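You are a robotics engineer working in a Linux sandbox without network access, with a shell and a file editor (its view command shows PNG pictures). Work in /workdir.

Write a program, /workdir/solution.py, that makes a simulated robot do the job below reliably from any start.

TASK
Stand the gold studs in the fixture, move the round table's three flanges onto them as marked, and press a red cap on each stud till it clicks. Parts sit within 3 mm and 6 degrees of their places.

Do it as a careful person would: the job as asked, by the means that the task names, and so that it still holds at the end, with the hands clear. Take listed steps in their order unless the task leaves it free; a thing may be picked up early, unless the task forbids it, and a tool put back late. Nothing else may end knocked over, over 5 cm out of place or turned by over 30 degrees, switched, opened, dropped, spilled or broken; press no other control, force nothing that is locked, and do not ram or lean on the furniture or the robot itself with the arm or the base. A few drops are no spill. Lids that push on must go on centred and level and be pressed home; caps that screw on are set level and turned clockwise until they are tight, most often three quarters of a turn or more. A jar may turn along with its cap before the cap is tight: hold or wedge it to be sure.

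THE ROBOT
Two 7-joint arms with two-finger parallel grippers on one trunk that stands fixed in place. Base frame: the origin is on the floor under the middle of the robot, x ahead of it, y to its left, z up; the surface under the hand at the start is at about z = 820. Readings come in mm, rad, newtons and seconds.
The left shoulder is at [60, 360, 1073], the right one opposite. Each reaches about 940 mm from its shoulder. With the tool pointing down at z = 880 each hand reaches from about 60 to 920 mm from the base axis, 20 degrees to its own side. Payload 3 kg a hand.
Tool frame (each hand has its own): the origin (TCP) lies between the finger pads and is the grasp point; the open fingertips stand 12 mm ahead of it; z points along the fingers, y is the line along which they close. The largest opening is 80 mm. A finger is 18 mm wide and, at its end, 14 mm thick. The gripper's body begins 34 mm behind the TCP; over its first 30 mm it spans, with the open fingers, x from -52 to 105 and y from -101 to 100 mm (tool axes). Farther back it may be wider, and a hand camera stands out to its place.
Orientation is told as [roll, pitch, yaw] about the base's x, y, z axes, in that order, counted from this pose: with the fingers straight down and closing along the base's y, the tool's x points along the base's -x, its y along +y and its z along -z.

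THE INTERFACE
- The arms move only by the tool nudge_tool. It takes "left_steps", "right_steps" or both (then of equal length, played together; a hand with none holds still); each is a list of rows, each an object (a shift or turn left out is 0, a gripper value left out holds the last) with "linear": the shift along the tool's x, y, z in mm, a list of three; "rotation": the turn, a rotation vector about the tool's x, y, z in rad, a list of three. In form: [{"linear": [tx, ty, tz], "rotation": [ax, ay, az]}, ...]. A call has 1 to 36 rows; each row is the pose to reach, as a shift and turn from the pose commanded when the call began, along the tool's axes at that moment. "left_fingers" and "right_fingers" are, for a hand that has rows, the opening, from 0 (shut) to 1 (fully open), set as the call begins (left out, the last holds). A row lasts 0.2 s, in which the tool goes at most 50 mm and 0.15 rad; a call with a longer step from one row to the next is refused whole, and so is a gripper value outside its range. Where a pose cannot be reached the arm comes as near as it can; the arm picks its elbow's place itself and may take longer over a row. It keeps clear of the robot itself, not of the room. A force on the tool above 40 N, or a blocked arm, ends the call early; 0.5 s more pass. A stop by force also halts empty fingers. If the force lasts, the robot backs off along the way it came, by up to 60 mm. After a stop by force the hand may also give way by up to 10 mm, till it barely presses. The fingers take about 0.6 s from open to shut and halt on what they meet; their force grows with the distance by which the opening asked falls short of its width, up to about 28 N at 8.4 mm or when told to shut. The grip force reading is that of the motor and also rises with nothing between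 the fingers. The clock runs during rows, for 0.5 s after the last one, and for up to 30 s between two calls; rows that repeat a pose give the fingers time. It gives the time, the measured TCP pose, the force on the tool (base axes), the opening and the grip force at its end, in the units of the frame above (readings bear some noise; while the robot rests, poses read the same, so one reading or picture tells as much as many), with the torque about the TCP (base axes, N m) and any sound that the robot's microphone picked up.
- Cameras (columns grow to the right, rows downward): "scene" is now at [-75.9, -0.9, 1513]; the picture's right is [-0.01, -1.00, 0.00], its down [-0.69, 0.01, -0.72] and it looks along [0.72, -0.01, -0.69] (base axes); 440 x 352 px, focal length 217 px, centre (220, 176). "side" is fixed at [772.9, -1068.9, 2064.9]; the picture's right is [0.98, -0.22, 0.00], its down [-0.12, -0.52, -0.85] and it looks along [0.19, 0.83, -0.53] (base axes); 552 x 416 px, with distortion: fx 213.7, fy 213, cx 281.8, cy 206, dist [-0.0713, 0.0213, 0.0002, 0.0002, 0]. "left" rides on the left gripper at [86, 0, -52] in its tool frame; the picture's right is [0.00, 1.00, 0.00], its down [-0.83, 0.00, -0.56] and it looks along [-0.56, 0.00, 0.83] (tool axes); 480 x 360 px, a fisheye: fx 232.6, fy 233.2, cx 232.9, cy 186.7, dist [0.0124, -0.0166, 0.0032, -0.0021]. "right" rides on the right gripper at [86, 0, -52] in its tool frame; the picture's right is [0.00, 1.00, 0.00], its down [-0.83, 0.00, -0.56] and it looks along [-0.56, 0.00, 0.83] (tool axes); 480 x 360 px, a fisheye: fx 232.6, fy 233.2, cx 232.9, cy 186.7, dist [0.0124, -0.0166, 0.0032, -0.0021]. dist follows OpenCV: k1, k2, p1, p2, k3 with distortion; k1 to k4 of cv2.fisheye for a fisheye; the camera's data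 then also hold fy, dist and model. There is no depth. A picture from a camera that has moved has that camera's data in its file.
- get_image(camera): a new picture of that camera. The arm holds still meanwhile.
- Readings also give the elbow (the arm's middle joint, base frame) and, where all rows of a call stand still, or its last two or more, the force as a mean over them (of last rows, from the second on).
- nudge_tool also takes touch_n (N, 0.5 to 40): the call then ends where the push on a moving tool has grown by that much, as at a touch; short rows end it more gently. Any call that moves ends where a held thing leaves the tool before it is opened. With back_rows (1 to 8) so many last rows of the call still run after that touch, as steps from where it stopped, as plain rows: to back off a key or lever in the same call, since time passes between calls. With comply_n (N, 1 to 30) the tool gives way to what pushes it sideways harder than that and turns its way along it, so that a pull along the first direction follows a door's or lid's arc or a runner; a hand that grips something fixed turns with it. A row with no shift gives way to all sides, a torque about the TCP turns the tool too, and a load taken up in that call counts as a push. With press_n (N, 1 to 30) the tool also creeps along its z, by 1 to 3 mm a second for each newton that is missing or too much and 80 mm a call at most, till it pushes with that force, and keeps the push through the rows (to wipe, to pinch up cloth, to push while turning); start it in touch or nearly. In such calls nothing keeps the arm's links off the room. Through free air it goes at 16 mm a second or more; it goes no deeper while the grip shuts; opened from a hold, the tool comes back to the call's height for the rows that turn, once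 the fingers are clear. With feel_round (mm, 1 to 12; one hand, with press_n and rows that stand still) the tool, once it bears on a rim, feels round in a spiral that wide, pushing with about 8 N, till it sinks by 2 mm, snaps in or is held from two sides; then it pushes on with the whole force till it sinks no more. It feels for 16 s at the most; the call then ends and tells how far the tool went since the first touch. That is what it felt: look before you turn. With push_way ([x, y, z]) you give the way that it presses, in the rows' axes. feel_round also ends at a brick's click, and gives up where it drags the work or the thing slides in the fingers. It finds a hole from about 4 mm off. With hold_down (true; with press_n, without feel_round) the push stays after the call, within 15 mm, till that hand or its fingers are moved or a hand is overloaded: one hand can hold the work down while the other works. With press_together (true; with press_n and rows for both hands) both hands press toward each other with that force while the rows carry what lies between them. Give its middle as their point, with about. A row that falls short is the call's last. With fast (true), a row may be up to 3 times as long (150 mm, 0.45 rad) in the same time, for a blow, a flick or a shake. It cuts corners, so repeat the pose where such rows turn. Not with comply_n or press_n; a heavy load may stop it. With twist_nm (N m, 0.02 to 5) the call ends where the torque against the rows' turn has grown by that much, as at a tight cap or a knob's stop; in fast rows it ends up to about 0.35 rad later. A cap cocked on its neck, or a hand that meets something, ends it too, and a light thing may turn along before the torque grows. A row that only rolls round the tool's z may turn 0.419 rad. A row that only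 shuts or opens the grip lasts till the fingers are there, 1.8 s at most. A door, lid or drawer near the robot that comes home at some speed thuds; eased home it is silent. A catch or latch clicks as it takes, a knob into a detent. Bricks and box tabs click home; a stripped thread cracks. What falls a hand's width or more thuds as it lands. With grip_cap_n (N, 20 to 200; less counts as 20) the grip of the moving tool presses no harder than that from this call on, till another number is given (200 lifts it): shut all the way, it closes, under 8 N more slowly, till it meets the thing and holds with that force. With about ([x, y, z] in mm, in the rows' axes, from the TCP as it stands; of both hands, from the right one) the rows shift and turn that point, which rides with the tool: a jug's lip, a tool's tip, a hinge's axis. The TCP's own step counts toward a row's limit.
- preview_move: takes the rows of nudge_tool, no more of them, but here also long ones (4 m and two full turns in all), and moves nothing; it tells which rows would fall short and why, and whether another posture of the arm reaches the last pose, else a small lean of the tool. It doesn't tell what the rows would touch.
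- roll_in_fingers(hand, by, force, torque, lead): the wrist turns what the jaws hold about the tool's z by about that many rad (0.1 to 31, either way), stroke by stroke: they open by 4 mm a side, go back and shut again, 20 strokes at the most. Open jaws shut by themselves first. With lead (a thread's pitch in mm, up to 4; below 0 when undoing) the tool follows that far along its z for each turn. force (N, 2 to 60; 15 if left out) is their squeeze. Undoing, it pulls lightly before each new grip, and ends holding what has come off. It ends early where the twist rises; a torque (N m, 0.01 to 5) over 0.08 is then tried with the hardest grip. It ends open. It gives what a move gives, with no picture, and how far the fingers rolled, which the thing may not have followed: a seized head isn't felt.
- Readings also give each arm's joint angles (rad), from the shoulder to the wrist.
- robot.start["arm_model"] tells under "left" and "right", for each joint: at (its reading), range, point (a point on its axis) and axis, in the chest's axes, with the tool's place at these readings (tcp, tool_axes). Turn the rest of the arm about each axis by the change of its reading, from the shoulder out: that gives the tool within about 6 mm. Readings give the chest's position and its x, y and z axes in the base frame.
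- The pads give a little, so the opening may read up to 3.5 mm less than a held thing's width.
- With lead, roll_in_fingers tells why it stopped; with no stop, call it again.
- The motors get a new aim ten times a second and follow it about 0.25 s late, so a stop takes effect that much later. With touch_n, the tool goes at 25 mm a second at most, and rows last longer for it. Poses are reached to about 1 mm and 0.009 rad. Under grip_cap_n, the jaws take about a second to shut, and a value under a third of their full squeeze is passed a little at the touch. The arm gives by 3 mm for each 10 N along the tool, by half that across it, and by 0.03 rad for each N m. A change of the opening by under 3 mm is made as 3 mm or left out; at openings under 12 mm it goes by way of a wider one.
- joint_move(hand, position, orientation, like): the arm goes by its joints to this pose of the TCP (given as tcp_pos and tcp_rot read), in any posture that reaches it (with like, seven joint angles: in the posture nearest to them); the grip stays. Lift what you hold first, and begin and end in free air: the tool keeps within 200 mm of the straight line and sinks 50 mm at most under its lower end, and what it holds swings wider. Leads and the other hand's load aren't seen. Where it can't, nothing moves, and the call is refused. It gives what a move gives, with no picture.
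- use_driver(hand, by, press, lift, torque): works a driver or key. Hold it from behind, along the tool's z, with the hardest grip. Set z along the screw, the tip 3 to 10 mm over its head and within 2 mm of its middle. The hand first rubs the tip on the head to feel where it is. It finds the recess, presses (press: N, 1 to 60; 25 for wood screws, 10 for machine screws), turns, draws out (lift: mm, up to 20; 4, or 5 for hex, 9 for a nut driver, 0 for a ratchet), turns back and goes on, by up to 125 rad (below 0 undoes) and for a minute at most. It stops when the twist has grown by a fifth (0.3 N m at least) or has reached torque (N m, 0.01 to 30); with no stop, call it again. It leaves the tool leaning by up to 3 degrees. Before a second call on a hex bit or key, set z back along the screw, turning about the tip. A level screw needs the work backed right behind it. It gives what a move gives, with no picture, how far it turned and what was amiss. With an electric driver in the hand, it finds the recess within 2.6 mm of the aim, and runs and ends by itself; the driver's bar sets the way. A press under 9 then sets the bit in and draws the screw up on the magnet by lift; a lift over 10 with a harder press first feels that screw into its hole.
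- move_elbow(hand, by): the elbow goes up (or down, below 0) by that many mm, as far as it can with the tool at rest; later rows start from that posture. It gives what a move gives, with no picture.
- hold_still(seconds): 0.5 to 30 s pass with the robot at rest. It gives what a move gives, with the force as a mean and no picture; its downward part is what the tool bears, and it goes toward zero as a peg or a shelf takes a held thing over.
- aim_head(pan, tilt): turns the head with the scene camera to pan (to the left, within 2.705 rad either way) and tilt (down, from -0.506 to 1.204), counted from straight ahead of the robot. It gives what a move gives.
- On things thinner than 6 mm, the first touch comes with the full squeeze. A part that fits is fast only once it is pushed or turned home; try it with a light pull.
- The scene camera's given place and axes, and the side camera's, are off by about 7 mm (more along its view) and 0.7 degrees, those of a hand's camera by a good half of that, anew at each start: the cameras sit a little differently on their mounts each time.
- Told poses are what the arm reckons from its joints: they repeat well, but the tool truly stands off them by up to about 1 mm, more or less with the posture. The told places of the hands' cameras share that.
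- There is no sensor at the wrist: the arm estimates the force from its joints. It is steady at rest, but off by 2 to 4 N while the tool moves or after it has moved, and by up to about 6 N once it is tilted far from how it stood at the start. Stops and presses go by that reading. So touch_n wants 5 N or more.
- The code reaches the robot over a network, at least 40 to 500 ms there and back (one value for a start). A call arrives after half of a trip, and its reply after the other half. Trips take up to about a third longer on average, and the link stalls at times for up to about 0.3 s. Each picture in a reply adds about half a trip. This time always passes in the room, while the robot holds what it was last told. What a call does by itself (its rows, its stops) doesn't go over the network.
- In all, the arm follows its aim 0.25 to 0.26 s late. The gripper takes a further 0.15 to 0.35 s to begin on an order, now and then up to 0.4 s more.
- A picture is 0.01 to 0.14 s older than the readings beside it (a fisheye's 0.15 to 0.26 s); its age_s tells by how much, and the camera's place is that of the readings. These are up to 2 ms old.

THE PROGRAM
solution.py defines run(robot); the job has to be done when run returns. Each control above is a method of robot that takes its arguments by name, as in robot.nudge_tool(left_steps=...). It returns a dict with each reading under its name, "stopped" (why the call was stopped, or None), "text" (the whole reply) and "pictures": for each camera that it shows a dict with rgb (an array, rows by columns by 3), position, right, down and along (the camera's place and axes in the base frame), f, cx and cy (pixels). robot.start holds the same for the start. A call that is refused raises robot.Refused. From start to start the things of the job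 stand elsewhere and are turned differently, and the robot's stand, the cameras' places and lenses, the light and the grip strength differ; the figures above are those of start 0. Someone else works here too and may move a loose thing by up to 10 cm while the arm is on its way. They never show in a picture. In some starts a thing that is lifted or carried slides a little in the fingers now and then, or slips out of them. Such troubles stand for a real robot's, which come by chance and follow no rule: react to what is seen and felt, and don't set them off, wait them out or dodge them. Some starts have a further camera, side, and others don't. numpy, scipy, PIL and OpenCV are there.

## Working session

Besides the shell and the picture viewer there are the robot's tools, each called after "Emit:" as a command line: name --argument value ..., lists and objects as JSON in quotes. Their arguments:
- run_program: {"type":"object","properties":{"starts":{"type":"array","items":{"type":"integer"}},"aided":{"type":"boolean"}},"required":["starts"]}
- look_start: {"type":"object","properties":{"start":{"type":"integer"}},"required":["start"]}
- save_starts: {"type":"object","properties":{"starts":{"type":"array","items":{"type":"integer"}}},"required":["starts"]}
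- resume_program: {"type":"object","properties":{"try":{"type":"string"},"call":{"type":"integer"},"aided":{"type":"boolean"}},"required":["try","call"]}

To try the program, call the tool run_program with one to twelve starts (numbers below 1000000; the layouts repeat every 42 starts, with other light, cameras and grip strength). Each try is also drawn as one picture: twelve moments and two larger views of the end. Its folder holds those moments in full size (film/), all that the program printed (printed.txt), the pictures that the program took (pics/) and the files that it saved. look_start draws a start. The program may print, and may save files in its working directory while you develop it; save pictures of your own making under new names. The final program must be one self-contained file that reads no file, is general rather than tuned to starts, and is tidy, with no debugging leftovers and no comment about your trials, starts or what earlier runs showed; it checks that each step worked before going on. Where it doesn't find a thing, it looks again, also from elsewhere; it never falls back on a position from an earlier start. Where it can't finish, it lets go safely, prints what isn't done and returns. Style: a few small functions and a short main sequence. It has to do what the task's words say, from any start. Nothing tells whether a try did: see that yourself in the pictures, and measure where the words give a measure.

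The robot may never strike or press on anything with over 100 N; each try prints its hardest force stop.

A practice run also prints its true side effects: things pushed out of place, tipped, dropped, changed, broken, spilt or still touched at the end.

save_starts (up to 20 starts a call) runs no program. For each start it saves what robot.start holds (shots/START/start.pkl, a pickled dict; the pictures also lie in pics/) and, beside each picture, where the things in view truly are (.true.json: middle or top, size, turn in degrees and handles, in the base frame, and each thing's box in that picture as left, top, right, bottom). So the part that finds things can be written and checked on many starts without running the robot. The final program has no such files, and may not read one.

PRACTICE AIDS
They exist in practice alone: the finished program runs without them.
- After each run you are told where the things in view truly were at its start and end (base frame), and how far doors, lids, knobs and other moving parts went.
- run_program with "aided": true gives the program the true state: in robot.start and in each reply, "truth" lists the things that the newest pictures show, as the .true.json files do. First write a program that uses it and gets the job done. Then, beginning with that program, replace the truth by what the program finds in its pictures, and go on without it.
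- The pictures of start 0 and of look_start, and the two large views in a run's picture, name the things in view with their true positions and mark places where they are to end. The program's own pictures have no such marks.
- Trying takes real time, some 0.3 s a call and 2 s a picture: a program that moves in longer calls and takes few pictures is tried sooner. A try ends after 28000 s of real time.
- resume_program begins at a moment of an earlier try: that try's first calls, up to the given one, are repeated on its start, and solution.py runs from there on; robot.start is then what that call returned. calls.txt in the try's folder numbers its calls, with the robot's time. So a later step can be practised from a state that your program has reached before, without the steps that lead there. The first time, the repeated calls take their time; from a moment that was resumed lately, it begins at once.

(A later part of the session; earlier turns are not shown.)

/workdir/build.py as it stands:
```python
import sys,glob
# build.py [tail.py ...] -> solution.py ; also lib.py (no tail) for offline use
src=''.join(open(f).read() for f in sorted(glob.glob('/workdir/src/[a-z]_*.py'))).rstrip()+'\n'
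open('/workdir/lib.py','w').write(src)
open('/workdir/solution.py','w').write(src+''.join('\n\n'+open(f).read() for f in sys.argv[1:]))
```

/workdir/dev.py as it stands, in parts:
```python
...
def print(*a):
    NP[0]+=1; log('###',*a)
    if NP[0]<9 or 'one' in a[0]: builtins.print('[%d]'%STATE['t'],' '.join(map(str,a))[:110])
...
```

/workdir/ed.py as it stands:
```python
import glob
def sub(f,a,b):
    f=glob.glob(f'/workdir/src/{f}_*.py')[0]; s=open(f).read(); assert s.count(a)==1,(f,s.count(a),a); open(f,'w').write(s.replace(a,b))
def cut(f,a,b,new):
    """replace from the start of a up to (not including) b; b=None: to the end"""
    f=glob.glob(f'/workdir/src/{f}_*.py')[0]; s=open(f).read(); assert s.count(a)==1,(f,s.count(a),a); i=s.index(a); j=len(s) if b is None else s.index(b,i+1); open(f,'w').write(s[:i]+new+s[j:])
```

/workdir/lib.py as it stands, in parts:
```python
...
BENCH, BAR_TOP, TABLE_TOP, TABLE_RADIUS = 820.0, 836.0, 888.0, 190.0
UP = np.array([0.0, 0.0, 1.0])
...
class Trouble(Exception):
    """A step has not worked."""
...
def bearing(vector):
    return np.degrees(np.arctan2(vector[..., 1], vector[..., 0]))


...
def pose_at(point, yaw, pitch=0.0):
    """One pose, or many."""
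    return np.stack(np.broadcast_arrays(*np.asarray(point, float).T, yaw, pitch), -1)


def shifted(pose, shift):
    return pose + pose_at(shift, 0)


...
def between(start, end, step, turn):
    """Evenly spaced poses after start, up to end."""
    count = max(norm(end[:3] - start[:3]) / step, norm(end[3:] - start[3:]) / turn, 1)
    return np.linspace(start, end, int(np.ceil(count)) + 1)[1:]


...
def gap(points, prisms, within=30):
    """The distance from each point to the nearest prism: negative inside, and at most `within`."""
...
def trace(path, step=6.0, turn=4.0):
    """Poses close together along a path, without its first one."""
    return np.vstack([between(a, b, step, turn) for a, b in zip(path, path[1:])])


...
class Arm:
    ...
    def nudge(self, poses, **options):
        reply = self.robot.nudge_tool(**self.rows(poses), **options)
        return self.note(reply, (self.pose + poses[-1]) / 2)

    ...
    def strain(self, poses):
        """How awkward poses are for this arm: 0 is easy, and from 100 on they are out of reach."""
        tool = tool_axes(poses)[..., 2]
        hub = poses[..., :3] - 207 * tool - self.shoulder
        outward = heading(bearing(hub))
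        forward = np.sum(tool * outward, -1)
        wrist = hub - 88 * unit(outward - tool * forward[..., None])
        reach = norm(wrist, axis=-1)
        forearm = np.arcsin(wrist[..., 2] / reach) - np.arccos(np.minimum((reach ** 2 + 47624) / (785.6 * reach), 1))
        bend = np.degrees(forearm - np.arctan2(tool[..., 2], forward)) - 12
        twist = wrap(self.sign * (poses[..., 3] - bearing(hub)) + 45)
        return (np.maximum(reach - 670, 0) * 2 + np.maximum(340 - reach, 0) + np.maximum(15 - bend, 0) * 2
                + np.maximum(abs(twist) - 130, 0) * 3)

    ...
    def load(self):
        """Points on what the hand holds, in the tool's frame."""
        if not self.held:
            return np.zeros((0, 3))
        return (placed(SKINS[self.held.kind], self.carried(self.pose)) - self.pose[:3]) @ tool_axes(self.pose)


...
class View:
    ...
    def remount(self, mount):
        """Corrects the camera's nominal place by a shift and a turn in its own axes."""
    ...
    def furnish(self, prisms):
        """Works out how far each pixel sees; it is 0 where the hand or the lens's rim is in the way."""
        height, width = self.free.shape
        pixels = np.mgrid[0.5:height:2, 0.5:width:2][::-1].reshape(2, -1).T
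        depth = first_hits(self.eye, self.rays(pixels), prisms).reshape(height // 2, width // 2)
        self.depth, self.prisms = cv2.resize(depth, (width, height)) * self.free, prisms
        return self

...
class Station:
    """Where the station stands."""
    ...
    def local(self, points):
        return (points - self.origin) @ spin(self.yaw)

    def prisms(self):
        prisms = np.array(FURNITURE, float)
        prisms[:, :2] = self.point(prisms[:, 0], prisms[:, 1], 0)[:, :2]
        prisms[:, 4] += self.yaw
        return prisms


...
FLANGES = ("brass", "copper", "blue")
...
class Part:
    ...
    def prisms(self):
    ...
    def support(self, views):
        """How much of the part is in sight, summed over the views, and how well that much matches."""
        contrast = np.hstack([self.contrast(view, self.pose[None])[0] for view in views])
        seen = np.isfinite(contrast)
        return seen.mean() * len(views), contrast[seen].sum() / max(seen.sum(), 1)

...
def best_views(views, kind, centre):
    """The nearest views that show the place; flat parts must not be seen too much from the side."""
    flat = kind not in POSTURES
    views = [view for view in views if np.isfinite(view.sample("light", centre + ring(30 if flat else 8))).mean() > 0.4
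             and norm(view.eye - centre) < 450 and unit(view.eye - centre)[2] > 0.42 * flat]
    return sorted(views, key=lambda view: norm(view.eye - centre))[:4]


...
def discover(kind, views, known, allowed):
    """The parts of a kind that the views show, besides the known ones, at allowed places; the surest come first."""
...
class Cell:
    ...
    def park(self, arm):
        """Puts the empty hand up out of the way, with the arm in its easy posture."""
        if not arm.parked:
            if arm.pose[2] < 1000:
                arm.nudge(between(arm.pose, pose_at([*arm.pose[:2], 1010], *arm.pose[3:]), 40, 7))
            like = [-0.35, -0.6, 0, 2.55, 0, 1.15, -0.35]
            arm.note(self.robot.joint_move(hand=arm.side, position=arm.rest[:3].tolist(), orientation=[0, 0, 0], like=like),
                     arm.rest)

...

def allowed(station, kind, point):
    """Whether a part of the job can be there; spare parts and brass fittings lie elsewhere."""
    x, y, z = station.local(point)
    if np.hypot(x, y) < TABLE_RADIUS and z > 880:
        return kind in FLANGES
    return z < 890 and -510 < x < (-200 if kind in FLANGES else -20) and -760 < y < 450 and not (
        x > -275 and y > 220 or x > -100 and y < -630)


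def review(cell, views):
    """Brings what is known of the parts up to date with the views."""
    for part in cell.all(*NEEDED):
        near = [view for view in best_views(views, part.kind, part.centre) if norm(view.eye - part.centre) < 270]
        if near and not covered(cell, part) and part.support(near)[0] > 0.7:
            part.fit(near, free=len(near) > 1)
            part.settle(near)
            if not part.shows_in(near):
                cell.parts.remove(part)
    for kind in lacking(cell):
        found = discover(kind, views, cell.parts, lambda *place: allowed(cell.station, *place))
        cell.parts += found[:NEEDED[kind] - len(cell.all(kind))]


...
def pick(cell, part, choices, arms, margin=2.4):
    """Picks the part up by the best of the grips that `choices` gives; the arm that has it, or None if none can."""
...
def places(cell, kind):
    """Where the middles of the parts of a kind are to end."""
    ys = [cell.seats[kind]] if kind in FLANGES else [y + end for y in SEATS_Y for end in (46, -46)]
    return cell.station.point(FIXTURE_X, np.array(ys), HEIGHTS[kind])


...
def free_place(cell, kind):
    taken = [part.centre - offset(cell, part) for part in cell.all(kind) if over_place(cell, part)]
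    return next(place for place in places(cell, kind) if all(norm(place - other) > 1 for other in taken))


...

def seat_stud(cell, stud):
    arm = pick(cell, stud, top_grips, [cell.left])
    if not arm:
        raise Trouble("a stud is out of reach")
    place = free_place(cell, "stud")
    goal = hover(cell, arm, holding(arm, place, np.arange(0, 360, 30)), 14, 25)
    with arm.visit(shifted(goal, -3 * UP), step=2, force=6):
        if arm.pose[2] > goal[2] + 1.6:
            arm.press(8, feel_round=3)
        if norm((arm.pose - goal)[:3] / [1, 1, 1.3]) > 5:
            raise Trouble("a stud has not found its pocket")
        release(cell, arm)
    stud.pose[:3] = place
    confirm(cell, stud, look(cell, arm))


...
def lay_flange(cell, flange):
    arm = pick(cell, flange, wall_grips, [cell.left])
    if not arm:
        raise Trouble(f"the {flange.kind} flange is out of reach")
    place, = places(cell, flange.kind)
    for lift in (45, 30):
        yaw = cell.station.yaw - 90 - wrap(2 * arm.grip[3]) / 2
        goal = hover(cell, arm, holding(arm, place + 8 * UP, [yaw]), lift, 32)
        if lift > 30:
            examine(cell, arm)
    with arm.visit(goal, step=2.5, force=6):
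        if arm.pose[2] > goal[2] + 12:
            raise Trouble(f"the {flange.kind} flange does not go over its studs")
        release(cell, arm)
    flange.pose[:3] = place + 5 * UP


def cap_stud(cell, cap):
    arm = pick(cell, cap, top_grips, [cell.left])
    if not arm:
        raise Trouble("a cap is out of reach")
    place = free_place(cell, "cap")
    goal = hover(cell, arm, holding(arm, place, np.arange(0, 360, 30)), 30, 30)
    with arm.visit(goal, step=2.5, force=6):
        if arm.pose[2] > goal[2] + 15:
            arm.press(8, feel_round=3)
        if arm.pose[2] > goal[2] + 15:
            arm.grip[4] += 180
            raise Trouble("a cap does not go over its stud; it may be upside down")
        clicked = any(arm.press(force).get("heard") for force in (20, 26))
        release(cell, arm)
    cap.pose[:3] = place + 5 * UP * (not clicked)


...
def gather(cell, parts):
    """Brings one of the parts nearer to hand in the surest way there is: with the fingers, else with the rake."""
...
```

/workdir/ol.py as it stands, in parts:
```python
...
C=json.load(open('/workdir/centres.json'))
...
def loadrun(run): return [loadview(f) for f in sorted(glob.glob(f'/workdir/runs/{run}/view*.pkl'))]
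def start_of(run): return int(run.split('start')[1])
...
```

```bash
cd /workdir && grep -h SHORT runs/03[01]_*/log.txt | grep -v "left the tool" | sed 's/  */ /g' | cut -c1-260 | awk '{$1="";print}' | head -40; python - <<'E'
import pickle
d=pickle.load(open('shots/0/start.pkl','rb'))
for j in d['arm_model']['left']['joints'] if 'joints' in d['arm_model']['left'] else [d['arm_model']['left']]: print(j)
E
```

```text
 204| 273|c134|v24] SHORT left at [ 885.8 351.3 990.2 -120.9 52.5] goal [ 888.8 348.5 991.5 -121.3 53. ] rows 15 from [ 452.9 -69.9 885.8 -148.2 45.2] joints [0.32, 0.89, -0.3, 1.15, -0.81, 0.91, -1.49] time_s: 204.4
 143| 194|c83|v18] SHORT left at [ 850.3 41.7 938.8 -149. 45. ] goal [ 849.3 41.3 946.8 -148.9 45. ] rows 4 from [ 854.7 44.5 916. -149. 45. ] joints [0.32, 1.05, 0.32, 0.96, -1.18, 1.0, -1.57] time_s: 143.0
 193| 244|c112|v22] SHORT left at [ 854.3 37.3 933.3 -149. 52.8] goal [ 851.7 35.9 945.8 -148.8 52.9] rows 4 from [ 857.5 39. 914.8 -149.1 53.1] joints [0.49, 1.04, 0.01, 0.99, -1.1, 0.89, -1.47] time_s: 192.8
 241| 293|c141|v26] SHORT left at [ 858. 31.9 933.2 -150.4 53.1] goal [ 855.9 30.4 945.4 -150.2 53.1] rows 4 from [ 861.8 34.2 915. -150.2 53. ] joints [0.68, 1.09, -0.36, 0.98, -0.73, 0.76, -1.58] time_s: 241.2
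 192| 241|c117|v22] SHORT left at [ 902.1 437.3 940. -132.5 45. ] goal [ 902.6 437. 950.1 -132.5 44.9] rows 4 from [ 902.5 436.8 918.8 -132.4 45. ] joints [-0.03, 0.92, -0.01, 1.18, -0.94, 0.67, -1.7] time_s: 191.9
 232| 286|c141|v25] SHORT left at [ 914.4 430.4 931.2 -128.4 53.1] goal [ 914.6 431. 946.1 -128.4 53.3] rows 4 from [ 913.9 430. 914.3 -128.3 53.1] joints [-0.07, 1.0, 0.13, 1.07, -1.26, 0.82, -1.47] time_s: 232.1
 277| 337|c170|v29] SHORT left at [ 919.7 434.2 935.8 -128.6 53.2] goal [ 919.9 434.7 947. -128.7 53.1] rows 4 from [ 920.1 433.5 916. -129.1 53.1] joints [-2.66, -1.2, 2.28, 1.12, -0.09, 0.53, -1.91] time_s: 277.2
 319| 379|c194|v32] SHORT left at [ 936.7 431.7 929.5 -119.7 52.9] goal [ 935.9 430.7 946.2 -119.5 53.1] rows 4 from [ 937.6 430.6 915.5 -119.5 53.1] joints [-2.79, -1.46, 2.07, 0.61, 0.2, 0.91, -1.88] time_s: 318.7
 123| 175|c80|v17] SHORT left at [571.1 128. 929.7 -89.8 -0.4] goal [457.6 130.6 920.8 -90. -0.4] rows 10 from [729.1 124.9 941.7 -90.4 -0.4] joints [0.0, 0.25, 0.43, 2.17, -0.15, 0.74, -1.04] time_s: 122.6
 202| 274|c138|v25] SHORT left at [ 915.9 61.3 934.5 -195.7 53. ] goal [ 915.2 61.5 948. -196.1 53.1] rows 4 from [ 912.6 62.5 918.1 -196. 53.1] joints [0.09, 1.21, 0.39, 0.9, -1.04, 0.22, -2.43] time_s: 201.5
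 244| 313|c163|v28] SHORT left at [ 894.4 -13.7 926.6 -193.9 44.7] goal [ 893.6 -15. 949.9 -193.7 45.1] rows 4 from [ 893.2 -14.7 920.6 -193.5 44.8] joints [0.09, 1.42, 0.96, 0.68, -1.46, 0.64, -2.45] time_s: 244.2
 289| 358|c193|v32] SHORT left at [ 894.1 -6. 931.7 -193.6 44.9] goal [ 892.9 -6.3 949.4 -193.9 44.8] rows 4 from [ 892.1 -6.9 920.1 -193.5 44.9] joints [0.19, 1.25, 0.49, 0.78, -0.99, 0.48, -2.47] time_s: 288.7
 341| 413|c225|v36] SHORT right at [894.2 -3.5 936.9 165.7 52.8] goal [893.7 -2.5 945.7 166. 52.9] rows 4 from [892.9 -1.9 916.8 166. 53.1] joints [0.29, 1.31, 0.54, 0.63, -1.49, 0.84, -1.79] time_s: 341.1
 404| 482|c260|v40] SHORT left at [ 897.5 -0.6 940.9 -195.5 53.2] goal [ 897.7 -1.4 947.7 -195.5 52.9] rows 4 from [ 898.1 -1.4 917.4 -195.5 53. ] joints [0.16, 1.24, 0.45, 0.83, -1.17, 0.3, -2.3] time_s: 404.0
 459| 536|c293|v44] SHORT left at [ 907.4 6.7 940.3 -199.3 52.8] goal [ 907.6 7. 946.2 -199.4 53. ] rows 4 from [ 907.7 7.2 915.5 -199. 53. ] joints [0.13, 1.3, 0.53, 0.77, -1.06, 0.3, -2.54] time_s: 458.7
 168| 219|c126|v22] SHORT left at [ 729.9 19.7 944.4 -126.7 52.8] goal [ 308. -155.4 922.9 -90. 53.1] rows 17 from [ 757. 31.4 945.9 -128.9 53.1] joints [0.47, 0.86, 0.3, 1.26, -1.18, 1.38, -1.07] time_s: 167.8
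 183| 266|c116|v21] SHORT left at [ 787.1 45.1 935.5 -138.1 53. ] goal [ 787.4 44.6 946.7 -138. 52.8] rows 4 from [ 786.9 44.7 915.7 -138.3 53.1] joints [0.36, 0.88, 0.31, 1.26, -1.32, 1.16, -1.19] time_s: 183.3
 152| 239|c101|v20] SHORT left at [ 865.5 275.7 937.3 -180. 17. ] goal [ 866.3 275.4 946.3 -180.3 17.2] rows 4 from [ 865.8 275.2 915.3 -180.4 17. ] joints [-0.21, 0.9, 0.47, 1.22, -0.52, 0.83, -2.79] time_s: 151.9
 117| 176|c78|v17] SHORT left at [881.6 248.6 942. -12.6 -23.8] goal [880.9 247.4 946.4 -12.6 -23.9] rows 4 from [881.7 246.3 915.4 -12.2 -24.3] joints [-0.04, 0.87, 0.25, 1.24, -0.22, 0.64, 0.01] time_s: 117.0
 134| 199|c86|v18] SHORT left at [ 634.9 70.6 933.6 -166.1 45. ] goal [ 420.1 14.7 925. -150. 45.1] rows 16 from [ 882.5 136.6 939.2 -185.3 45.1] joints [0.35, 0.35, 0.16, 2.08, -1.47, 0.55, -1.15] time_s: 133.5
 286| 384|c195|v42] SHORT left at [ 355.5 -327.2 929. -30.1 0.3] goal [ 355.1 -328.9 933. -30. 0. ] rows 19 from [ 397.7 437.1 1072.3 -1.6 -0.1] joints [0.7, 0.92, 0.72, 1.24, -0.59, 1.19, 0.91] time_s: 285.5
 293| 393|c202|v44] SHORT left at [ 374.5 -317.6 964.4 -89.9 0.1] goal [ 374.5 -317.7 1010. -89.9 0.1] rows 2 from [ 374.5 -317.7 971.6 -89.9 0.1] joints [0.6, 0.94, 0.87, 1.21, -0.7, 1.29, -0.13] time_s: 293.3
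 321| 430|c219|v47] SHORT left at [ 353.6 -435.9 962.2 -60.2 -30. ] goal [ 357.8 -436. 961.8 -60. -30. ] rows 21 from [ 397.5 437. 1073.6 -2.6 -1.5] joints [0.77, 1.02, 0.74, 1.15, -0.99, 0.74, 0.63] time_s: 321.3
 324| 434|c222|v48] SHORT left at [ 354.9 -436.5 1003.1 -60. -30.2] goal [ 354.7 -435.9 1010. -60. -30. ] rows 2 from [ 354.7 -435.9 986.2 -60. -30. ] joints [0.77, 0.98, 0.76, 1.13, -0.95, 0.8, 0.6] time_s: 324.2
 473| 610|c332|v74] SHORT left at [ 439.2 -334.7 994.2 -30. -15.3] goal [ 438.9 -333.7 1010. -30. -15.3] rows 2 from [ 438.9 -333.7 983.4 -30. -15.3] joints [0.69, 0.85, 0.64, 1.2, -0.71, 1.07, 0.88] time_s: 473.1
 662| 790|c468|v104] SHORT right at [ 426. 402.1 1002.7 60.1 -31.2] goal [ 424.8 402.4 1010. 59.8 -30.1] rows 1 from [ 424.8 402.4 1010. 59.8 -30.1] joints [0.67, 0.94, 0.72, 1.19, -0.86, 0.71, 0.48] time_s: 661.8
 684| 809|c482|v107] SHORT left at [ 396.3 -405.6 1001.6 -60. -30. ] goal [ 396.9 -407.1 1010. -59.8 -30. ] rows 1 from [ 396.9 -407.1 1010. -59.8 -30. ] joints [0.88, 0.81, 0.4, 1.26, -0.55, 0.63, 0.41] time_s: 683.5
{'at': [0.09896, -0.06912, 0.00419, 1.9415, -0.00175, 1.26903, 0.10228], 'range': [[-2.86234, 2.86234], [-1.72788, 1.72788], [-2.86234, 2.86234], [0.10472, 3.03687], [-2.86234, 2.86234], [-0.57596, 3.12414], [-3.64774, 2.07694]], 'point': [[60.0, 360.0, 0.0], [60.0, 360.0, 0.0], [38.3, 362.2, 315.2], [120.1, 353.7, 320.9], [509.2, 313.4, 285.7], [509.2, 313.4, 285.7], [596.8, 304.5, 178.7]], 'axis': [[0.0, 0.0, -1.0], [0.0988, 0.9951, 0.0], [0.0688, -0.0068, -0.9976], [0.103, 0.9947, 0.0003], [-0.9498, 0.0983, 0.2969], [0.1035, 0.9946, 0.002], [-0.0006, -0.0019, 1.0]], 'slides': [False, False, False, False, False, False, False], 'tcp': [596.9, 304.7, 78.7], 'tool_axes': [[-1.0, 0.0014, -0.0006], [0.0014, 1.0, 0.0019],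 [0.0006, 0.0019, -1.0]]}
```

```bash
cd /workdir && cat ol.py; cat src/c_view.py | sed -n 1,124p
```

```text
from lib import *
import pickle,glob,json,time
np.set_printoptions(precision=2,suppress=True,linewidth=200)
C=json.load(open('/workdir/centres.json'))
class FA: pass
CASTS={}
def loadview(f,mount=None):
    d=pickle.load(open(f,'rb')); a=FA(); a.casts=CASTS.setdefault(d['side']+f[:-12],[]); a.pose,a.axes,a.width,a.mount=d['pose'],d['axes'],d['width'],d['mount'] if mount is None else mount
    v=View(d['pic'],a); v.side=d['side']; v.truth=d['truth']; v.pose=d['pose']; v.name=f; v.rec=d; return v
def loadrun(run): return [loadview(f) for f in sorted(glob.glob(f'/workdir/runs/{run}/view*.pkl'))]
def start_of(run): return int(run.split('start')[1])
def dots(v,sets,s=2,crop=None,text=None):
    x0,y0,x1,y1=crop or (0,0,480,360)
    im=cv2.resize(np.ascontiguousarray(v.rgb[y0:y1,x0:x1,::-1]),None,fx=s,fy=s,interpolation=cv2.INTER_CUBIC)
    for pts,col in sets:
        if len(pts):
            for u,w in (v.project(pts)+.5-[x0,y0])*s-.5: cv2.circle(im,(int(round(u)),int(round(w))),1,col,-1)
    if text: cv2.putText(im,text,(3,14),0,.5,(0,255,0),1)
    return im
def sheet(ims,cols,out='/workdir/v/m1.png'):
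    h=max(i.shape[0] for i in ims);w=max(i.shape[1] for i in ims)
    ims=[cv2.copyMakeBorder(i,0,h-i.shape[0],0,w-i.shape[1],0) for i in ims]
    while len(ims)%cols: ims.append(np.zeros_like(ims[0]))
    cv2.imwrite(out,np.vstack([np.hstack(ims[i:i+cols]) for i in range(0,len(ims),cols)]))
ALL=json.load(open('/workdir/all_truth.json'))
KIND={'gold stud':'stud','red thread cap':'cap','brass flange':'brass','copper flange':'copper','blue flange':'blue','bare studded flange':'rake'}
def calibrated(run):
    V=loadrun(run); s=start_of(run)%42; V[0].furnish([block(-2000,2000,-2000,2000,BENCH)]); sc,S=spot_station(V[0]); info=[]
    for side in('left','right'):
        a=FA(); a.mount=np.zeros(6); vs=[v for v in V[1:] if v.side==side]
        S2,q=calibrate(a,vs,S); info.append((q,a.mount,S2))
        if side=='left': S=S2
    return V[1:],S,info


# ---------------------------------------------------------------- pictures

def colour_map(rgb, grey, colour):
    """How much each pixel has of a colour."""
    smooth = cv2.GaussianBlur((rgb / grey).astype(np.float32), (0, 0), 0.6)
    if colour in ("light", "dark"):
        return smooth.mean(2) * (1 if colour == "light" else -1)
    red, green, blue = np.moveaxis(smooth, 2, 0) / (smooth.max(2) + 0.35)
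    warm, yellow = red - green, green - blue
    if colour == "steel":
        return np.clip(14 * (blue - red), -0.7, 1.3)
    return np.clip({"gold": np.minimum(3.5 * yellow + 7 * np.minimum(warm, 0), 5.5 * yellow - 4 * warm),
                    "red": 2.4 * warm - 5 * abs(yellow),
                    "warm": 3.2 * (red - blue),
                    "ruddy": warm / np.maximum(red - blue, 0.1),
                    "blue": 3.5 * (blue - red)}[colour], 0, 1)


def first_hits(eye, rays, prisms):
    """How far each ray goes before it meets a prism; these are plain blocks and posts."""
    depth = np.full(len(rays), 3000, np.float32)
    for x, y, half_x, half_y, yaw, radius, bottom, top in prisms:
        start = ((eye - [x, y, (bottom + top) / 2]) @ spin(yaw)).astype(np.float32)
        way = (rays @ spin(yaw) + 1e-7).T.astype(np.float32)
        middle = -start[:, None] / way
        half = np.float32([[half_x + radius], [half_y + radius], [(top - bottom) / 2]]) / abs(way)
        if radius:
            level = way[0] ** 2 + way[1] ** 2
            middle[0] = -(start[:2] @ way[:2]) / level
            half[0] = np.sqrt(np.maximum(middle[0] ** 2 - (start[:2] @ start[:2] - radius ** 2) / level, 0))
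        enters, leaves = (middle - half).max(0), (middle + half).min(0)
        depth = np.where((0 < enters) & (enters < leaves), np.minimum(depth, enters), depth)
    return depth


class View:
    """A picture from a hand's fisheye camera."""

    def __init__(self, picture, arm):
        self.tcp, self.tool, self.width = arm.pose[:3], arm.axes, arm.width
        self.focal, self.middle = np.array([picture["f"], picture["fy"]]), np.array([picture["cx"], picture["cy"]])
        self.lens = np.r_[picture["dist"][::-1], 1]
        self.rgb, self.depth, self.prisms, self.maps = picture["rgb"], None, None, {}
        self.remount(arm.mount)
        grey = np.median(cv2.blur(self.rgb.astype(np.float32), (2, 2))[self.free], 0)
        arm.casts.append(grey / grey.mean())
        usual = np.median(arm.casts, 0)
        self.grey = grey.mean() * np.clip(arm.casts[-1], usual - 0.02, usual + 0.02)

    def remount(self, mount):
        """Corrects the camera's nominal place by a shift and a turn in its own axes."""
        self.eye = self.tcp + self.tool @ (CAMERA + mount[:3] @ CAMERA_AXES)
        self.axes = Rotation.from_rotvec(mount[3:]).as_matrix().T @ CAMERA_AXES @ self.tool.T
        free = np.zeros(self.rgb.shape[:2], np.uint8)
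        cv2.circle(free, tuple(map(int, self.middle)), int(1.06 * self.focal[0]), 1, -1)
        finger, levels = FINGER + [0, self.width / 2, 0], np.unique(FINGER[:, 2])
        for piece, pair in product((finger, finger * [1, -1, 1]), zip(levels, levels[1:])):
            self.cover(free, piece[np.isin(piece[:, 2], pair)] @ self.tool.T + self.tcp)
        palm = self.project(box_skin((21, 21), (-150, 150), (-37, -37), 10) @ self.tool.T + self.tcp)
        cv2.fillPoly(free, [np.vstack([palm, palm[::-1] + [0, 200]]).astype(np.int32)], 0)
        self.free = cv2.erode(free, np.ones((3, 3), np.uint8), borderValue=0) > 0

    def furnish(self, prisms):
        """Works out how far each pixel sees; it is 0 where the hand or the lens's rim is in the way."""
        height, width = self.free.shape
        pixels = np.mgrid[0.5:height:2, 0.5:width:2][::-1].reshape(2, -1).T
        depth = first_hits(self.eye, self.rays(pixels), prisms).reshape(height // 2, width // 2)
        self.depth, self.prisms = cv2.resize(depth, (width, height)) * self.free, prisms
        return self

    def cover(self, mask, points):
        cv2.fillConvexPoly(mask, cv2.convexHull(self.project(points).round().astype(np.int32)), 0)

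    def project(self, points):
        local = (points - self.eye) @ self.axes.T
        aside = np.maximum(np.hypot(local[..., 0], local[..., 1]), 1e-9)
        angle = np.minimum(np.arctan2(aside, local[..., 2]), 1.5)
        return self.middle + self.focal * local[..., :2] * (angle * np.polyval(self.lens, angle ** 2) / aside)[..., None]

    def rays(self, pixels):
        flat = (pixels - self.middle) / self.focal
        angle = bent = np.minimum(norm(flat, axis=-1, keepdims=True), 1.5)
        for _ in range(5):
            angle = bent / np.polyval(self.lens, angle ** 2)
        return np.concatenate([unit(flat) * np.sin(angle), np.cos(angle)], -1) @ self.axes

    def map(self, colour):
        if colour not in self.maps:
            self.maps[colour] = colour_map(self.rgb, self.grey, colour)
        return self.maps[colour]

    def sample(self, colour, points, hiding=True):
        """The colour at points in space; not a number where they are hidden."""
        pixels = self.project(points).reshape(len(points), -1, 2).astype(np.float32)
        values = cv2.remap(self.map(colour), pixels, None, cv2.INTER_LINEAR, borderValue=np.nan)
        if hiding:
            depth = cv2.remap(self.depth, pixels, None, cv2.INTER_NEAREST)
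            values[norm(points - self.eye, axis=-1).reshape(depth.shape) > depth + 7] = np.nan
        return values.reshape(points.shape[:-1])

    def edge_shifts(self, colour, points, normals, reach):
        """For outline points: how many pixels along their normals the colour falls most steeply, and by how much."""
        pixel = norm(points - self.eye, axis=1) / self.focal[0]
        steps = np.arange(-reach - 1.5, reach + 1.6, 0.5)
        profile = self.sample(colour, points[:, None] + (pixel[:, None] * steps)[..., None] * normals[:, None], False)
        falls = np.nan_to_num(profile[:, :-4] - profile[:, 4:])
        best = 1 + np.argmax(falls[:, 1:-1] * (1 - 0.4 * (steps[3:-3] / reach) ** 2), 1)
        before, fall, after = (falls[np.arange(len(best)), best + k] for k in (-1, 0, 1))
        fraction = np.clip((after - before) / (2 * np.maximum(2 * fall - before - after, 1e-6)), -1, 1)
        return steps[best + 2] + 0.5 * fraction, fall

    def blobs(self, colour, parts):
        """The patches of a colour that the parts do not explain: where each one's ray ends, and its area in mm²."""
        unexplained = np.ones(self.free.shape, np.uint8)
        for part in parts:
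            self.cover(unexplained, part.points())
        mask = (self.map(colour) > 0.6) & (0 < self.depth) & (self.depth < 450)
        _, _, sizes, middles = cv2.connectedComponentsWithStats(mask & cv2.erode(unexplained, np.ones((5, 5), np.uint8)))
        for size, (u, v) in zip(sizes[1:, cv2.CC_STAT_AREA], middles[1:]):
            depth = self.depth[round(v), round(u)]
            if size > 10 and depth > 0:
                yield self.eye + depth * self.rays(np.array([u, v])), size * (depth / self.focal[0]) ** 2
```

```bash
cd /workdir && python - <<'E'
from ed import *
cut('g','def allowed','def review','''def allowed(station, kind, point):
    """Whether a part of the job can be there; spare parts and brass fittings lie elsewhere."""
    x, y, z = station.local(point)
    if np.hypot(x, y) < TABLE_RADIUS and z > 880:
        return kind in FLANGES
    return z < 890 and -510 < x < -20 and -760 < y < 450 and not (x > -275 and y > 220 or x > -100 and y < -470)


''')
E
python build.py >/dev/null; cat > t_x.py <<'E'
from ol import *
import sys
for run in sys.argv[1:]:
    V=loadrun(run); s=start_of(run)%42
    d=pickle.load(open(sorted(glob.glob(f'runs/{run}/state*.pkl'))[0],'rb')) if glob.glob(f'runs/{run}/state*.pkl') else None
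    S=Station(np.r_[C[s][:2] if isinstance(C,list) else C[str(s)][:2],0.],0.)
    V=[v for v in V[1:]]
    last={v.side:v.rec['mount'] for v in V}
    for v in V: v.remount(last[v.side]); v.furnish(S.prisms())
    for a,b in ((0,15),(17,19),(19,21)):
      for kind in FLANGES:
        t=time.time(); f=discover(kind,V[a:b],[],lambda *p: allowed(S,*p))
        print(run,a,kind,'%.1fs'%(time.time()-t),[(np.round(np.r_[S.local(p.centre),p.pose[3]]).tolist(),np.round(p.support(best_views(V[a:b],kind,p.centre)),2).tolist()) for p in f])
E
python t_x.py 031_start60 031_start76 031_start50; python - <<'E'
import json,numpy as np
A=json.load(open('/workdir/all_truth.json')); C=json.load(open('/workdir/centres.json'))
print(type(A), type(C))
E
```

```text
031_start60 0 brass 4.5s [([67.0, -112.0, 892.0, 128.0], [2.0, 0.65])]
031_start60 0 copper 4.2s [([47.0, 109.0, 892.0, 86.0], [1.92, 0.72])]
031_start60 0 blue 1.2s [([-128.0, -0.0, 892.0, 90.0], [3.18, 0.74])]
031_start60 17 brass 0.2s [([-140.0, -126.0, 823.0, -1.0], [1.23, 0.78])]
031_start60 17 copper 0.3s []
031_start60 17 blue 0.1s [([-132.0, -0.0, 894.0, 92.0], [0.47, 0.66])]
031_start60 19 brass 0.2s [([-140.0, -126.0, 823.0, -1.0], [1.65, 0.75])]
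031_start60 19 copper 0.3s []
<class 'dict'> <class 'dict'>Traceback (most recent call last):
  File "/workdir/t_x.py", line 13, in <module>
    print(run,a,kind,'%.1fs'%(time.time()-t),[(np.round(np.r_[S.local(p.centre),p.pose[3]]).tolist(),np.round(p.support(best_views(V[a:b],kind,p.centre)),2).tolist()) for p in f])
                                                                                                              ~~~~~~~~~^^^^^^^^^^^^^^^^^^^^^^^^^^^^^^^^^^
  File "/workdir/lib.py", line 676, in support
    contrast = np.hstack([self.contrast(view, self.pose[None])[0] for view in views])
    return _nx.concatenate(arrs, 1, dtype=dtype, casting=casting)
           ~~~~~~~~~~~~~~~^^^^^^^^^^^^^^^^^^^^^^^^^^^^^^^^^^^^^^^
ValueError: need at least one array to concatenate
```

```bash
cd /workdir && python - <<'E'
from ed import *
sub('g','x > -100 and y < -470','x > -100 and y < -630')
E
python build.py >/dev/null; sed -i 's/best_views(V\[a:b\],kind,p.centre))/best_views(V[a:b],kind,p.centre) or V[a:b])/' t_x.py; python t_x.py 031_start60 031_start76 031_start50 031_start78 | grep -v '\[\]$'
```

```text
031_start60 0 brass 4.4s [([67.0, -112.0, 892.0, 128.0], [2.0, 0.65])]
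031_start60 0 copper 4.3s [([47.0, 109.0, 892.0, 86.0], [1.92, 0.72])]
031_start60 0 blue 1.2s [([-128.0, -0.0, 892.0, 90.0], [3.18, 0.74])]
031_start60 17 brass 0.2s [([-140.0, -126.0, 823.0, -1.0], [1.23, 0.78])]
031_start60 17 blue 0.1s [([-132.0, -0.0, 894.0, 92.0], [0.47, 0.66])]
031_start60 19 brass 0.2s [([-140.0, -126.0, 823.0, -1.0], [1.65, 0.75])]
031_start60 19 blue 0.1s [([-132.0, -2.0, 894.0, 88.0], [1.05, 0.42])]
031_start76 0 brass 6.5s [([55.0, -114.0, 892.0, 72.0], [2.51, 0.58])]
031_start76 0 copper 6.4s [([37.0, 106.0, 894.0, 156.0], [2.0, 0.77]), ([-202.0, -282.0, 830.0, 53.0], [0.33, 0.26])]
031_start76 0 blue 0.4s [([-100.0, -9.0, 894.0, 103.0], [3.52, 0.8])]
031_start76 17 brass 0.1s [([-427.0, -194.0, 823.0, 170.0], [1.0, 0.85])]
031_start76 17 copper 0.1s [([37.0, 108.0, 894.0, 156.0], [0.88, 0.84])]
031_start76 19 brass 0.2s [([-426.0, -195.0, 823.0, 171.0], [0.56, 0.91])]
031_start76 19 copper 0.3s [([-428.0, -369.0, 823.0, 150.0], [0.88, 0.97])]
031_start76 19 blue 0.1s [([-100.0, -10.0, 894.0, 104.0], [0.88, 0.91])]
031_start50 0 brass 5.1s [([40.0, -100.0, 893.0, 35.0], [2.0, 0.76])]
031_start50 0 copper 5.1s [([1.0, 128.0, 892.0, -0.0], [1.9, 0.84])]
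031_start50 0 blue 0.3s [([-129.0, 27.0, 894.0, 90.0], [3.32, 0.76])]
031_start50 17 copper 0.1s [([-428.0, -303.0, 823.0, 0.0], [0.92, 0.95]), ([-1.0, 127.0, 894.0, 2.0], [0.89, 0.82])]
031_start50 19 brass 0.2s [([53.0, -102.0, 892.0, 46.0], [1.68, 0.51])]
031_start78 0 brass 4.0s [([63.0, -114.0, 892.0, 117.0], [2.62, 0.56])]
031_start78 0 copper 4.2s [([22.0, 113.0, 893.0, 144.0], [1.77, 0.83])]
031_start78 0 blue 0.9s [([-99.0, -64.0, 892.0, 69.0], [3.73, 0.71])]
031_start78 17 blue 0.2s [([-386.0, 6.0, 823.0, 88.0], [1.76, 0.45]), ([-99.0, -63.0, 894.0, 72.0], [0.92, 0.8])]
031_start78 19 copper 0.1s [([-430.0, -368.0, 823.0, 148.0], [0.92, 0.92]), ([21.0, 113.0, 894.0, 142.0], [0.94, 0.86])]
```

```bash
cd /workdir && python - <<'E'
from ed import *
sub('g','''    return z < 890 and -510 < x < -20 and -760 < y < 450 and not (x > -275 and y > 220 or x > -100 and y < -630)
''','''    return (z < 890 and -510 < x < -20 and -760 < y < 450 and gap(point, station.prisms()) > -4
            and not (x > -275 and y > 220 or x > -100 and y < -630))
''')
sub('b','''        return (np.maximum(reach - 670, 0) * 2 + np.maximum(340 - reach, 0) + np.maximum(15 - bend, 0) * 2
                + np.maximum(abs(twist) - 130, 0) * 3)''','''        excess = np.maximum([reach - 670, 340 - reach, 15 - bend, abs(twist) - 130, -self.sign * bearing(hub) - 54], 0)
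        return np.tensordot([2, 1, 2, 3, 3], excess, 1)''')
sub('f','''            if arm.pose[2] < 1000:
                arm.nudge(between(arm.pose, pose_at([*arm.pose[:2], 1010], *arm.pose[3:]), 40, 7))
''','''            raised = shifted(arm.pose, max(1010 - arm.pose[2], 0) * UP)
            uncrossed = shifted(raised, [0, arm.sign * max(-150 - arm.sign * raised[1], 0), 0])
            arm.nudge(trace([arm.pose, raised, uncrossed], 40, 7))
''')
sub('k','''def seat_stud(cell, stud):
    arm = pick(cell, stud, top_grips, [cell.left])
    if not arm:
        raise Trouble("a stud is out of reach")
    place = free_place(cell, "stud")
''','''def take_up(cell, part):
    """Picks the part up from above with the left hand; if that cannot get at it, the part is moved elsewhere."""
    if not pick(cell, part, plain_grips, [cell.left]):
        gather(cell, [part])
        raise Trouble(f"a {part.kind} was out of the left hand's reach")
    return cell.left


def seat_stud(cell, stud):
    arm, place = take_up(cell, stud), free_place(cell, "stud")
''')
sub('k','''    arm = pick(cell, flange, wall_grips, [cell.left])
    if not arm:
        raise Trouble(f"the {flange.kind} flange is out of reach")
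    place, = places(cell, flange.kind)
''','''    arm, (place,) = take_up(cell, flange), places(cell, flange.kind)
''')
sub('k','''    arm = pick(cell, cap, top_grips, [cell.left])
    if not arm:
        raise Trouble("a cap is out of reach")
    place = free_place(cell, "cap")
''','''    arm, place = take_up(cell, cap), free_place(cell, "cap")
''')
E
python build.py dev.py; cat gs.sh; cat t_gather.py; cat sim0.py | head -60
```

```text
#!/bin/bash
(timeout 560 python t_grasp.py ${1:-0} > /tmp/g0.txt 2>&1 &) ; timeout 560 python t_grasp.py ${2:-1} > /tmp/g1.txt 2>&1; while pgrep -f t_grasp.py >/dev/null; do sleep 3; done; cat /tmp/g0.txt /tmp/g1.txt | sort -n | awk 'NF>2' | sed -E 's/ [0-9]+s ;/;/g; s/->[a-zA-Z]*/>/g; s/ p[0-9]+//g' | cut -c1-330
GATHER_ONLY=True; LIMIT=1300
_at=at_hand
def at_hand(cell,part): return cell.station.local(part.centre)[1]<-335 or cell.station.local(part.centre)[0]<-300 or _at(cell,part)
# offline world from truth
from ol import *
class FakeRobot:
    start={**{s+'_tcp_pos':np.array([400,480*g,1080.]) for s,g in(('left',1),('right',-1))},**{s+'_tcp_rot':[0,0,0] for s in('left','right')},**{s+'_grip_width':80 for s in('left','right')}}
def world(s):
    c=Cell(FakeRobot()); c.station=Station(np.array([*C[str(s)],0.]),0.)
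    for t in ALL[str(s)]:
        k=KIND[t['name']]; ce=np.array(t['centre'],float)
        if k in FLANGES: pose=pose_at(ce,t['yaw'])
        elif t['tilt']<45: pose=pose_at(ce+[0,0,.5*(ce[2]==838)],0)
        elif k=='cap': pose=pose_at(ce,t['yaw']-90,-t['tilt'])
        else: pose=pose_at(ce,t['yaw']+90,-97)
        c.parts.append(Part(k,pose))
    return c
```

Emit:
run_program --starts '[98,124,114,96,105,115,101,108,100,99,125,122]' --aided true

```text
start 98: the program ran to its end; ended at 1140 s after 604 calls; force stops 0; side effects: studded flange was pushed out of place; picture: runs/032_start98/film.png
truly, at the start (base frame, mm): gold stud middle [690.0, 1.0, 838.0], turned 163.0 degrees; gold stud middle [688.0, -459.0, 838.0], turned 60.0 degrees; gold stud middle [535.0, -480.0, 838.0], turned -107.0 degrees; gold stud middle [516.0, -55.0, 827.0], turned -116.0 degrees; gold stud middle [708.0, -531.0, 838.0], turned -36.0 degrees; brass flange middle [833.0, -9.0, 893.0], turned 45.0 degrees; copper flange middle [828.0, 161.0, 893.0], turned -84.0 degrees; blue flange middle [677.0, 93.0, 894.0], turned -40.0 degrees; red thread cap middle [642.0, 21.0, 827.0], turned 111.0 degrees; red thread cap middle [634.0, -366.0, 827.0], turned -149.0 degrees; red thread cap middle [652.0, -101.0, 827.0], turned -120.0 degrees; red thread cap middle [532.0, -143.0, 827.0], turned -73.0 degrees; red thread cap middle [543.0, -95.0, 827.0], turned 107.0 degrees; round table power switch middle [631.0, -148.0, 872.0], turned to 0.0 degrees (shut 0.0, open 90.0); round table index button middle [631.0, -209.0, 865.0], slid to -0.0 (shut 0.0, open 4.0); stud middle [711.0, -325.0, 840.0], turned -87.0 degrees
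truly, at the end (base frame, mm): gold stud middle [690.0, 1.0, 838.0], turned 163.0 degrees; gold stud middle [385.0, 15.0, 838.0], turned 60.0 degrees; gold stud middle [384.0, -73.0, 838.0], turned -67.0 degrees; gold stud middle [387.0, -162.0, 838.0], turned -44.0 degrees; gold stud middle [385.0, -29.0, 838.0], turned -36.0 degrees; brass flange middle [833.0, -9.0, 893.0], turned 45.0 degrees; copper flange middle [828.0, 161.0, 893.0], turned -84.0 degrees; blue flange middle [677.0, 93.0, 894.0], turned -40.0 degrees; red thread cap middle [387.0, 125.0, 832.0], turned 37.0 degrees; red thread cap middle [387.0, 81.0, 832.0], turned 16.0 degrees; red thread cap middle [652.0, -101.0, 827.0], turned -120.0 degrees; red thread cap middle [387.0, -117.0, 832.0], turned 17.0 degrees; red thread cap middle [387.0, -206.0, 832.0], turned 15.0 degrees; zinc-plated flange middle [643.0, 450.0, 839.0], turned 180.0 degrees; blackened flange middle [643.0, 450.0, 833.0], turned 90.0 degrees; green tray middle [643.0, 450.0, 840.0], turned -90.0 degrees
truly, parts that move: round table power switch turns from 0 (shut) to 90 (open) degrees: 0 at the start, 0 to 0 on the way, 0 at the end; round table index button slides from 0 (shut) to 4 (open) mm: -0 at the start, -0 to -0 on the way, -0 at the end; small round table turns from 0 (shut) to 360 (open) degrees: -0 at the start, -0 to -0 on the way, -0 at the end; gauge plunger slides from 0 (shut) to 70 (open) mm: 0 at the start, 0 to 0 on the way, 0 at the end; arbor press ram slides from 0 (shut) to 42 (open) mm: 0 at the start, 0 to 0 on the way, 0 at the end; scale pan slides from 0 (shut) to 8 (open) mm: -0 at the start, -0 to -0 on the way, -0 at the end; scale power button slides from 0 (shut) to 4 (open) mm: -0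 at the start, -0 to -0 on the way, -0 at the end; first press button slides from 0 (shut) to 4 (open) mm: -0 at the start, -0 to -0 on the way, -0 at the end
[352] Setback: a cap has slipped out
[629] Setback: a rake has slipped out
[680] Setback: the spare flange was not found
[739] Setback: the spare flange was not found
[794] Setback: the spare flange was not found
[870] Setback: the spare flange was not found
[936] Setback: the spare flange was not found
[997] Setback: the spare flange was not found
[1139] Not done: 1 brass flange not in place, 1 copper flange not in place, 1 blue flange not in place, 6 stud not in

start 124: the program ran to its end; ended at 1150 s after 727 calls; force stops 1, the hardest at 40 N; side effects: studded flange was pushed out of place; picture: runs/032_start124/film.png
truly, at the start (base frame, mm): gold stud middle [728.0, 154.0, 838.0], turned -96.0 degrees; gold stud middle [700.0, 237.0, 838.0], turned -23.0 degrees; gold stud middle [571.0, 59.0, 838.0], turned -15.0 degrees; gold stud middle [658.0, -248.0, 838.0], turned 16.0 degrees; gold stud middle [639.0, -193.0, 838.0], turned 8.0 degrees; gold stud middle [574.0, -311.0, 838.0], turned -146.0 degrees; brass flange middle [815.0, 147.0, 891.0], turned 0.0 degrees; copper flange middle [846.0, 386.0, 894.0], turned -35.0 degrees; blue flange middle [687.0, 275.0, 891.0], turned -90.0 degrees; red thread cap middle [665.0, -305.0, 827.0], turned -10.0 degrees; red thread cap middle [564.0, -350.0, 827.0], turned 69.0 degrees; red thread cap middle [677.0, -216.0, 827.0], turned -92.0 degrees; red thread cap middle [663.0, -61.0, 827.0], turned -139.0 degrees; red thread cap middle [643.0, 161.0, 827.0], turned -75.0 degrees; red thread cap middle [693.0, 154.0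, 827.0], turned 177.0 degrees; small round table middle [815.0, 275.0, 882.0], turned to 0.0 degrees (shut 0.0, open 360.0)
truly, at the end (base frame, mm): gold stud middle [729.0, 154.0, 838.0], turned -95.0 degrees; gold stud middle [719.0, 126.0, 838.0], turned 14.0 degrees; gold stud middle [429.0, 61.0, 838.0], turned -15.0 degrees; gold stud middle [385.0, -28.0, 838.0], turned 16.0 degrees; gold stud middle [639.0, -193.0, 838.0], turned 8.0 degrees; gold stud middle [386.0, -70.0, 838.0], turned 143.0 degrees; brass flange middle [815.0, 147.0, 891.0], turned 0.0 degrees; copper flange middle [846.0, 386.0, 894.0], turned -35.0 degrees; blue flange middle [687.0, 275.0, 891.0], turned -90.0 degrees; red thread cap middle [386.0, 81.0, 832.0], turned -74.0 degrees; red thread cap middle [387.0, 40.0, 832.0], turned 47.0 degrees; red thread cap middle [386.0, -116.0, 832.0], turned 0.0 degrees; red thread cap middle [386.0, -157.0, 832.0], turned 16.0 degrees; red thread cap middle [388.0, -204.0, 832.0], turned -14.0 degrees; red thread cap middle [430.0, -159.0, 832.0], turned 105.0 degrees; zinc-plated flange middle [645.0, 626.0, 839.0], turned 175.0 degrees
truly, parts that move: small round table turns from 0 (shut) to 360 (open) degrees: 0 at the start, 0 to 0 on the way, -0 at the end; round table power switch turns from 0 (shut) to 90 (open) degrees: 0 at the start, 0 to 0 on the way, 0 at the end; round table index button slides from 0 (shut) to 4 (open) mm: -0 at the start, -0 to -0 on the way, -0 at the end; gauge plunger slides from 0 (shut) to 70 (open) mm: 0 at the start, 0 to 0 on the way, 0 at the end; arbor press ram slides from 0 (shut) to 42 (open) mm: 0 at the start, 0 to 0 on the way, 0 at the end; upper bench drawer slides from 0 (shut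) to 360 (open) mm: 0 at the start, 0 to 0 on the way, 0 at the end; scale pan slides from 0 (shut) to 8 (open) mm: -0 at the start, -0 to -0 on the way, -0 at the end; first press button slides from 0 (shut) to 4 (open) mm: -0 at the start, -0 to -0 on the way, -0 at the end
[771] Setback: a rake has slipped out
[833] Setback: the fingers missed a rake
[882] Setback: the fingers missed a rake
[928] Setback: the fingers missed a rake
[971] Setback: a rake was not made out
[998] Setback: a rake is not where it was
[1040] Setback: the spare flange was not found
[1099] Setback: a rake is not where it was
[1150] Not done: 1 brass flange not in place, 1 copper flange not in place, 1 blue flange not in place, 6 stud not in

start 114: the program ran to its end; ended at 3400 s after 1853 calls; force stops 0; side effects: none; picture: runs/032_start114/film.png
truly, at the start (base frame, mm): gold stud middle [708.0, 64.0, 842.0], turned 176.0 degrees; gold stud middle [740.0, -233.0, 838.0], turned -160.0 degrees; gold stud middle [800.0, 12.0, 838.0], turned -178.0 degrees; gold stud middle [802.0, -361.0, 838.0], turned 40.0 degrees; gold stud middle [681.0, -439.0, 838.0], turned 89.0 degrees; brass flange middle [903.0, 26.0, 893.0], turned 75.0 degrees; copper flange middle [951.0, 244.0, 894.0], turned -110.0 degrees; blue flange middle [787.0, 125.0, 891.0], turned -90.0 degrees; red thread cap middle [722.0, -406.0, 827.0], turned -11.0 degrees; red thread cap middle [637.0, -172.0, 827.0], turned -94.0 degrees; red thread cap middle [693.0, -269.0, 835.0], turned -122.0 degrees; red thread cap middle [629.0, -324.0, 827.0], turned -171.0 degrees; red thread cap middle [795.0, -438.0, 827.0], turned 26.0 degrees; red thread cap middle [717.0, -479.0, 827.0],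 turned 130.0 degrees; round table index button middle [731.0, -159.0, 865.0], slid to -0.0 (shut 0.0, open 4.0); round table power switch middle [731.0, -98.0, 872.0], turned to 0.0 degrees (shut 0.0, open 90.0)
truly, at the end (base frame, mm): gold stud middle [676.0, 196.0, 851.0], turned 157.0 degrees; gold stud middle [675.0, 228.0, 851.0], turned -163.0 degrees; gold stud middle [675.0, 103.0, 851.0], turned 116.0 degrees; gold stud middle [676.0, -21.0, 851.0], turned 73.0 degrees; gold stud middle [676.0, 71.0, 851.0], turned -98.0 degrees; brass flange middle [675.0, 275.0, 839.0], turned 90.0 degrees; copper flange middle [675.0, 150.0, 839.0], turned -90.0 degrees; blue flange middle [675.0, 26.0, 839.0], turned -90.0 degrees; red thread cap middle [676.0, 196.0, 860.0], turned -105.0 degrees; red thread cap middle [676.0, -21.0, 860.0], turned 121.0 degrees; red thread cap middle [676.0, 71.0, 860.0], turned -134.0 degrees; red thread cap middle [675.0, 103.0, 860.0], turned 73.0 degrees; red thread cap middle [675.0, 228.0, 860.0], turned -45.0 degrees; red thread cap middle [676.0, 321.0, 860.0], turned -16.0 degrees
truly, parts that move: round table index button slides from 0 (shut) to 4 (open) mm: -0 at the start, -0 to -0 on the way, -0 at the end; round table power switch turns from 0 (shut) to 90 (open) degrees: 0 at the start, 0 to 1 on the way, 0.9 at the end; small round table turns from 0 (shut) to 360 (open) degrees: -0 at the start, -0 to -0 on the way, 0 at the end; gauge plunger slides from 0 (shut) to 70 (open) mm: 0 at the start, 0 to 0 on the way, 0 at the end; arbor press ram slides from 0 (shut) to 42 (open) mm: 0 at the start, 0 to 0 on the way, 0 at the end; upper bench drawer slides from 0 (shut) to 360 (open) mm: 0 at the start, 0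 to 0 on the way, 0 at the end; scale pan slides from 0 (shut) to 8 (open) mm: -0 at the start, -0 to -0 on the way, -0 at the end; scale power button slides from 0 (shut) to 4 (open) mm: -0 at the start, -0 to -0 on the way, -0 at the end
[315] Setback: a cap has slipped out
[377] Setback: a stud has slipped out
[441] Setback: a cap has slipped out
[896] Setback: a rake has slipped out
[949] Setback: a rake was not made out
[2234] Setback: a stud has slipped out
[2269] Setback: a stud has slipped out
[2497] Setback: a stud has slipped out
[3399] Done.

start 96: the program ran to its end; ended at 2861 s after 1877 calls; force stops 1, the hardest at 40 N; side effects: none; picture: runs/032_start96/film.png
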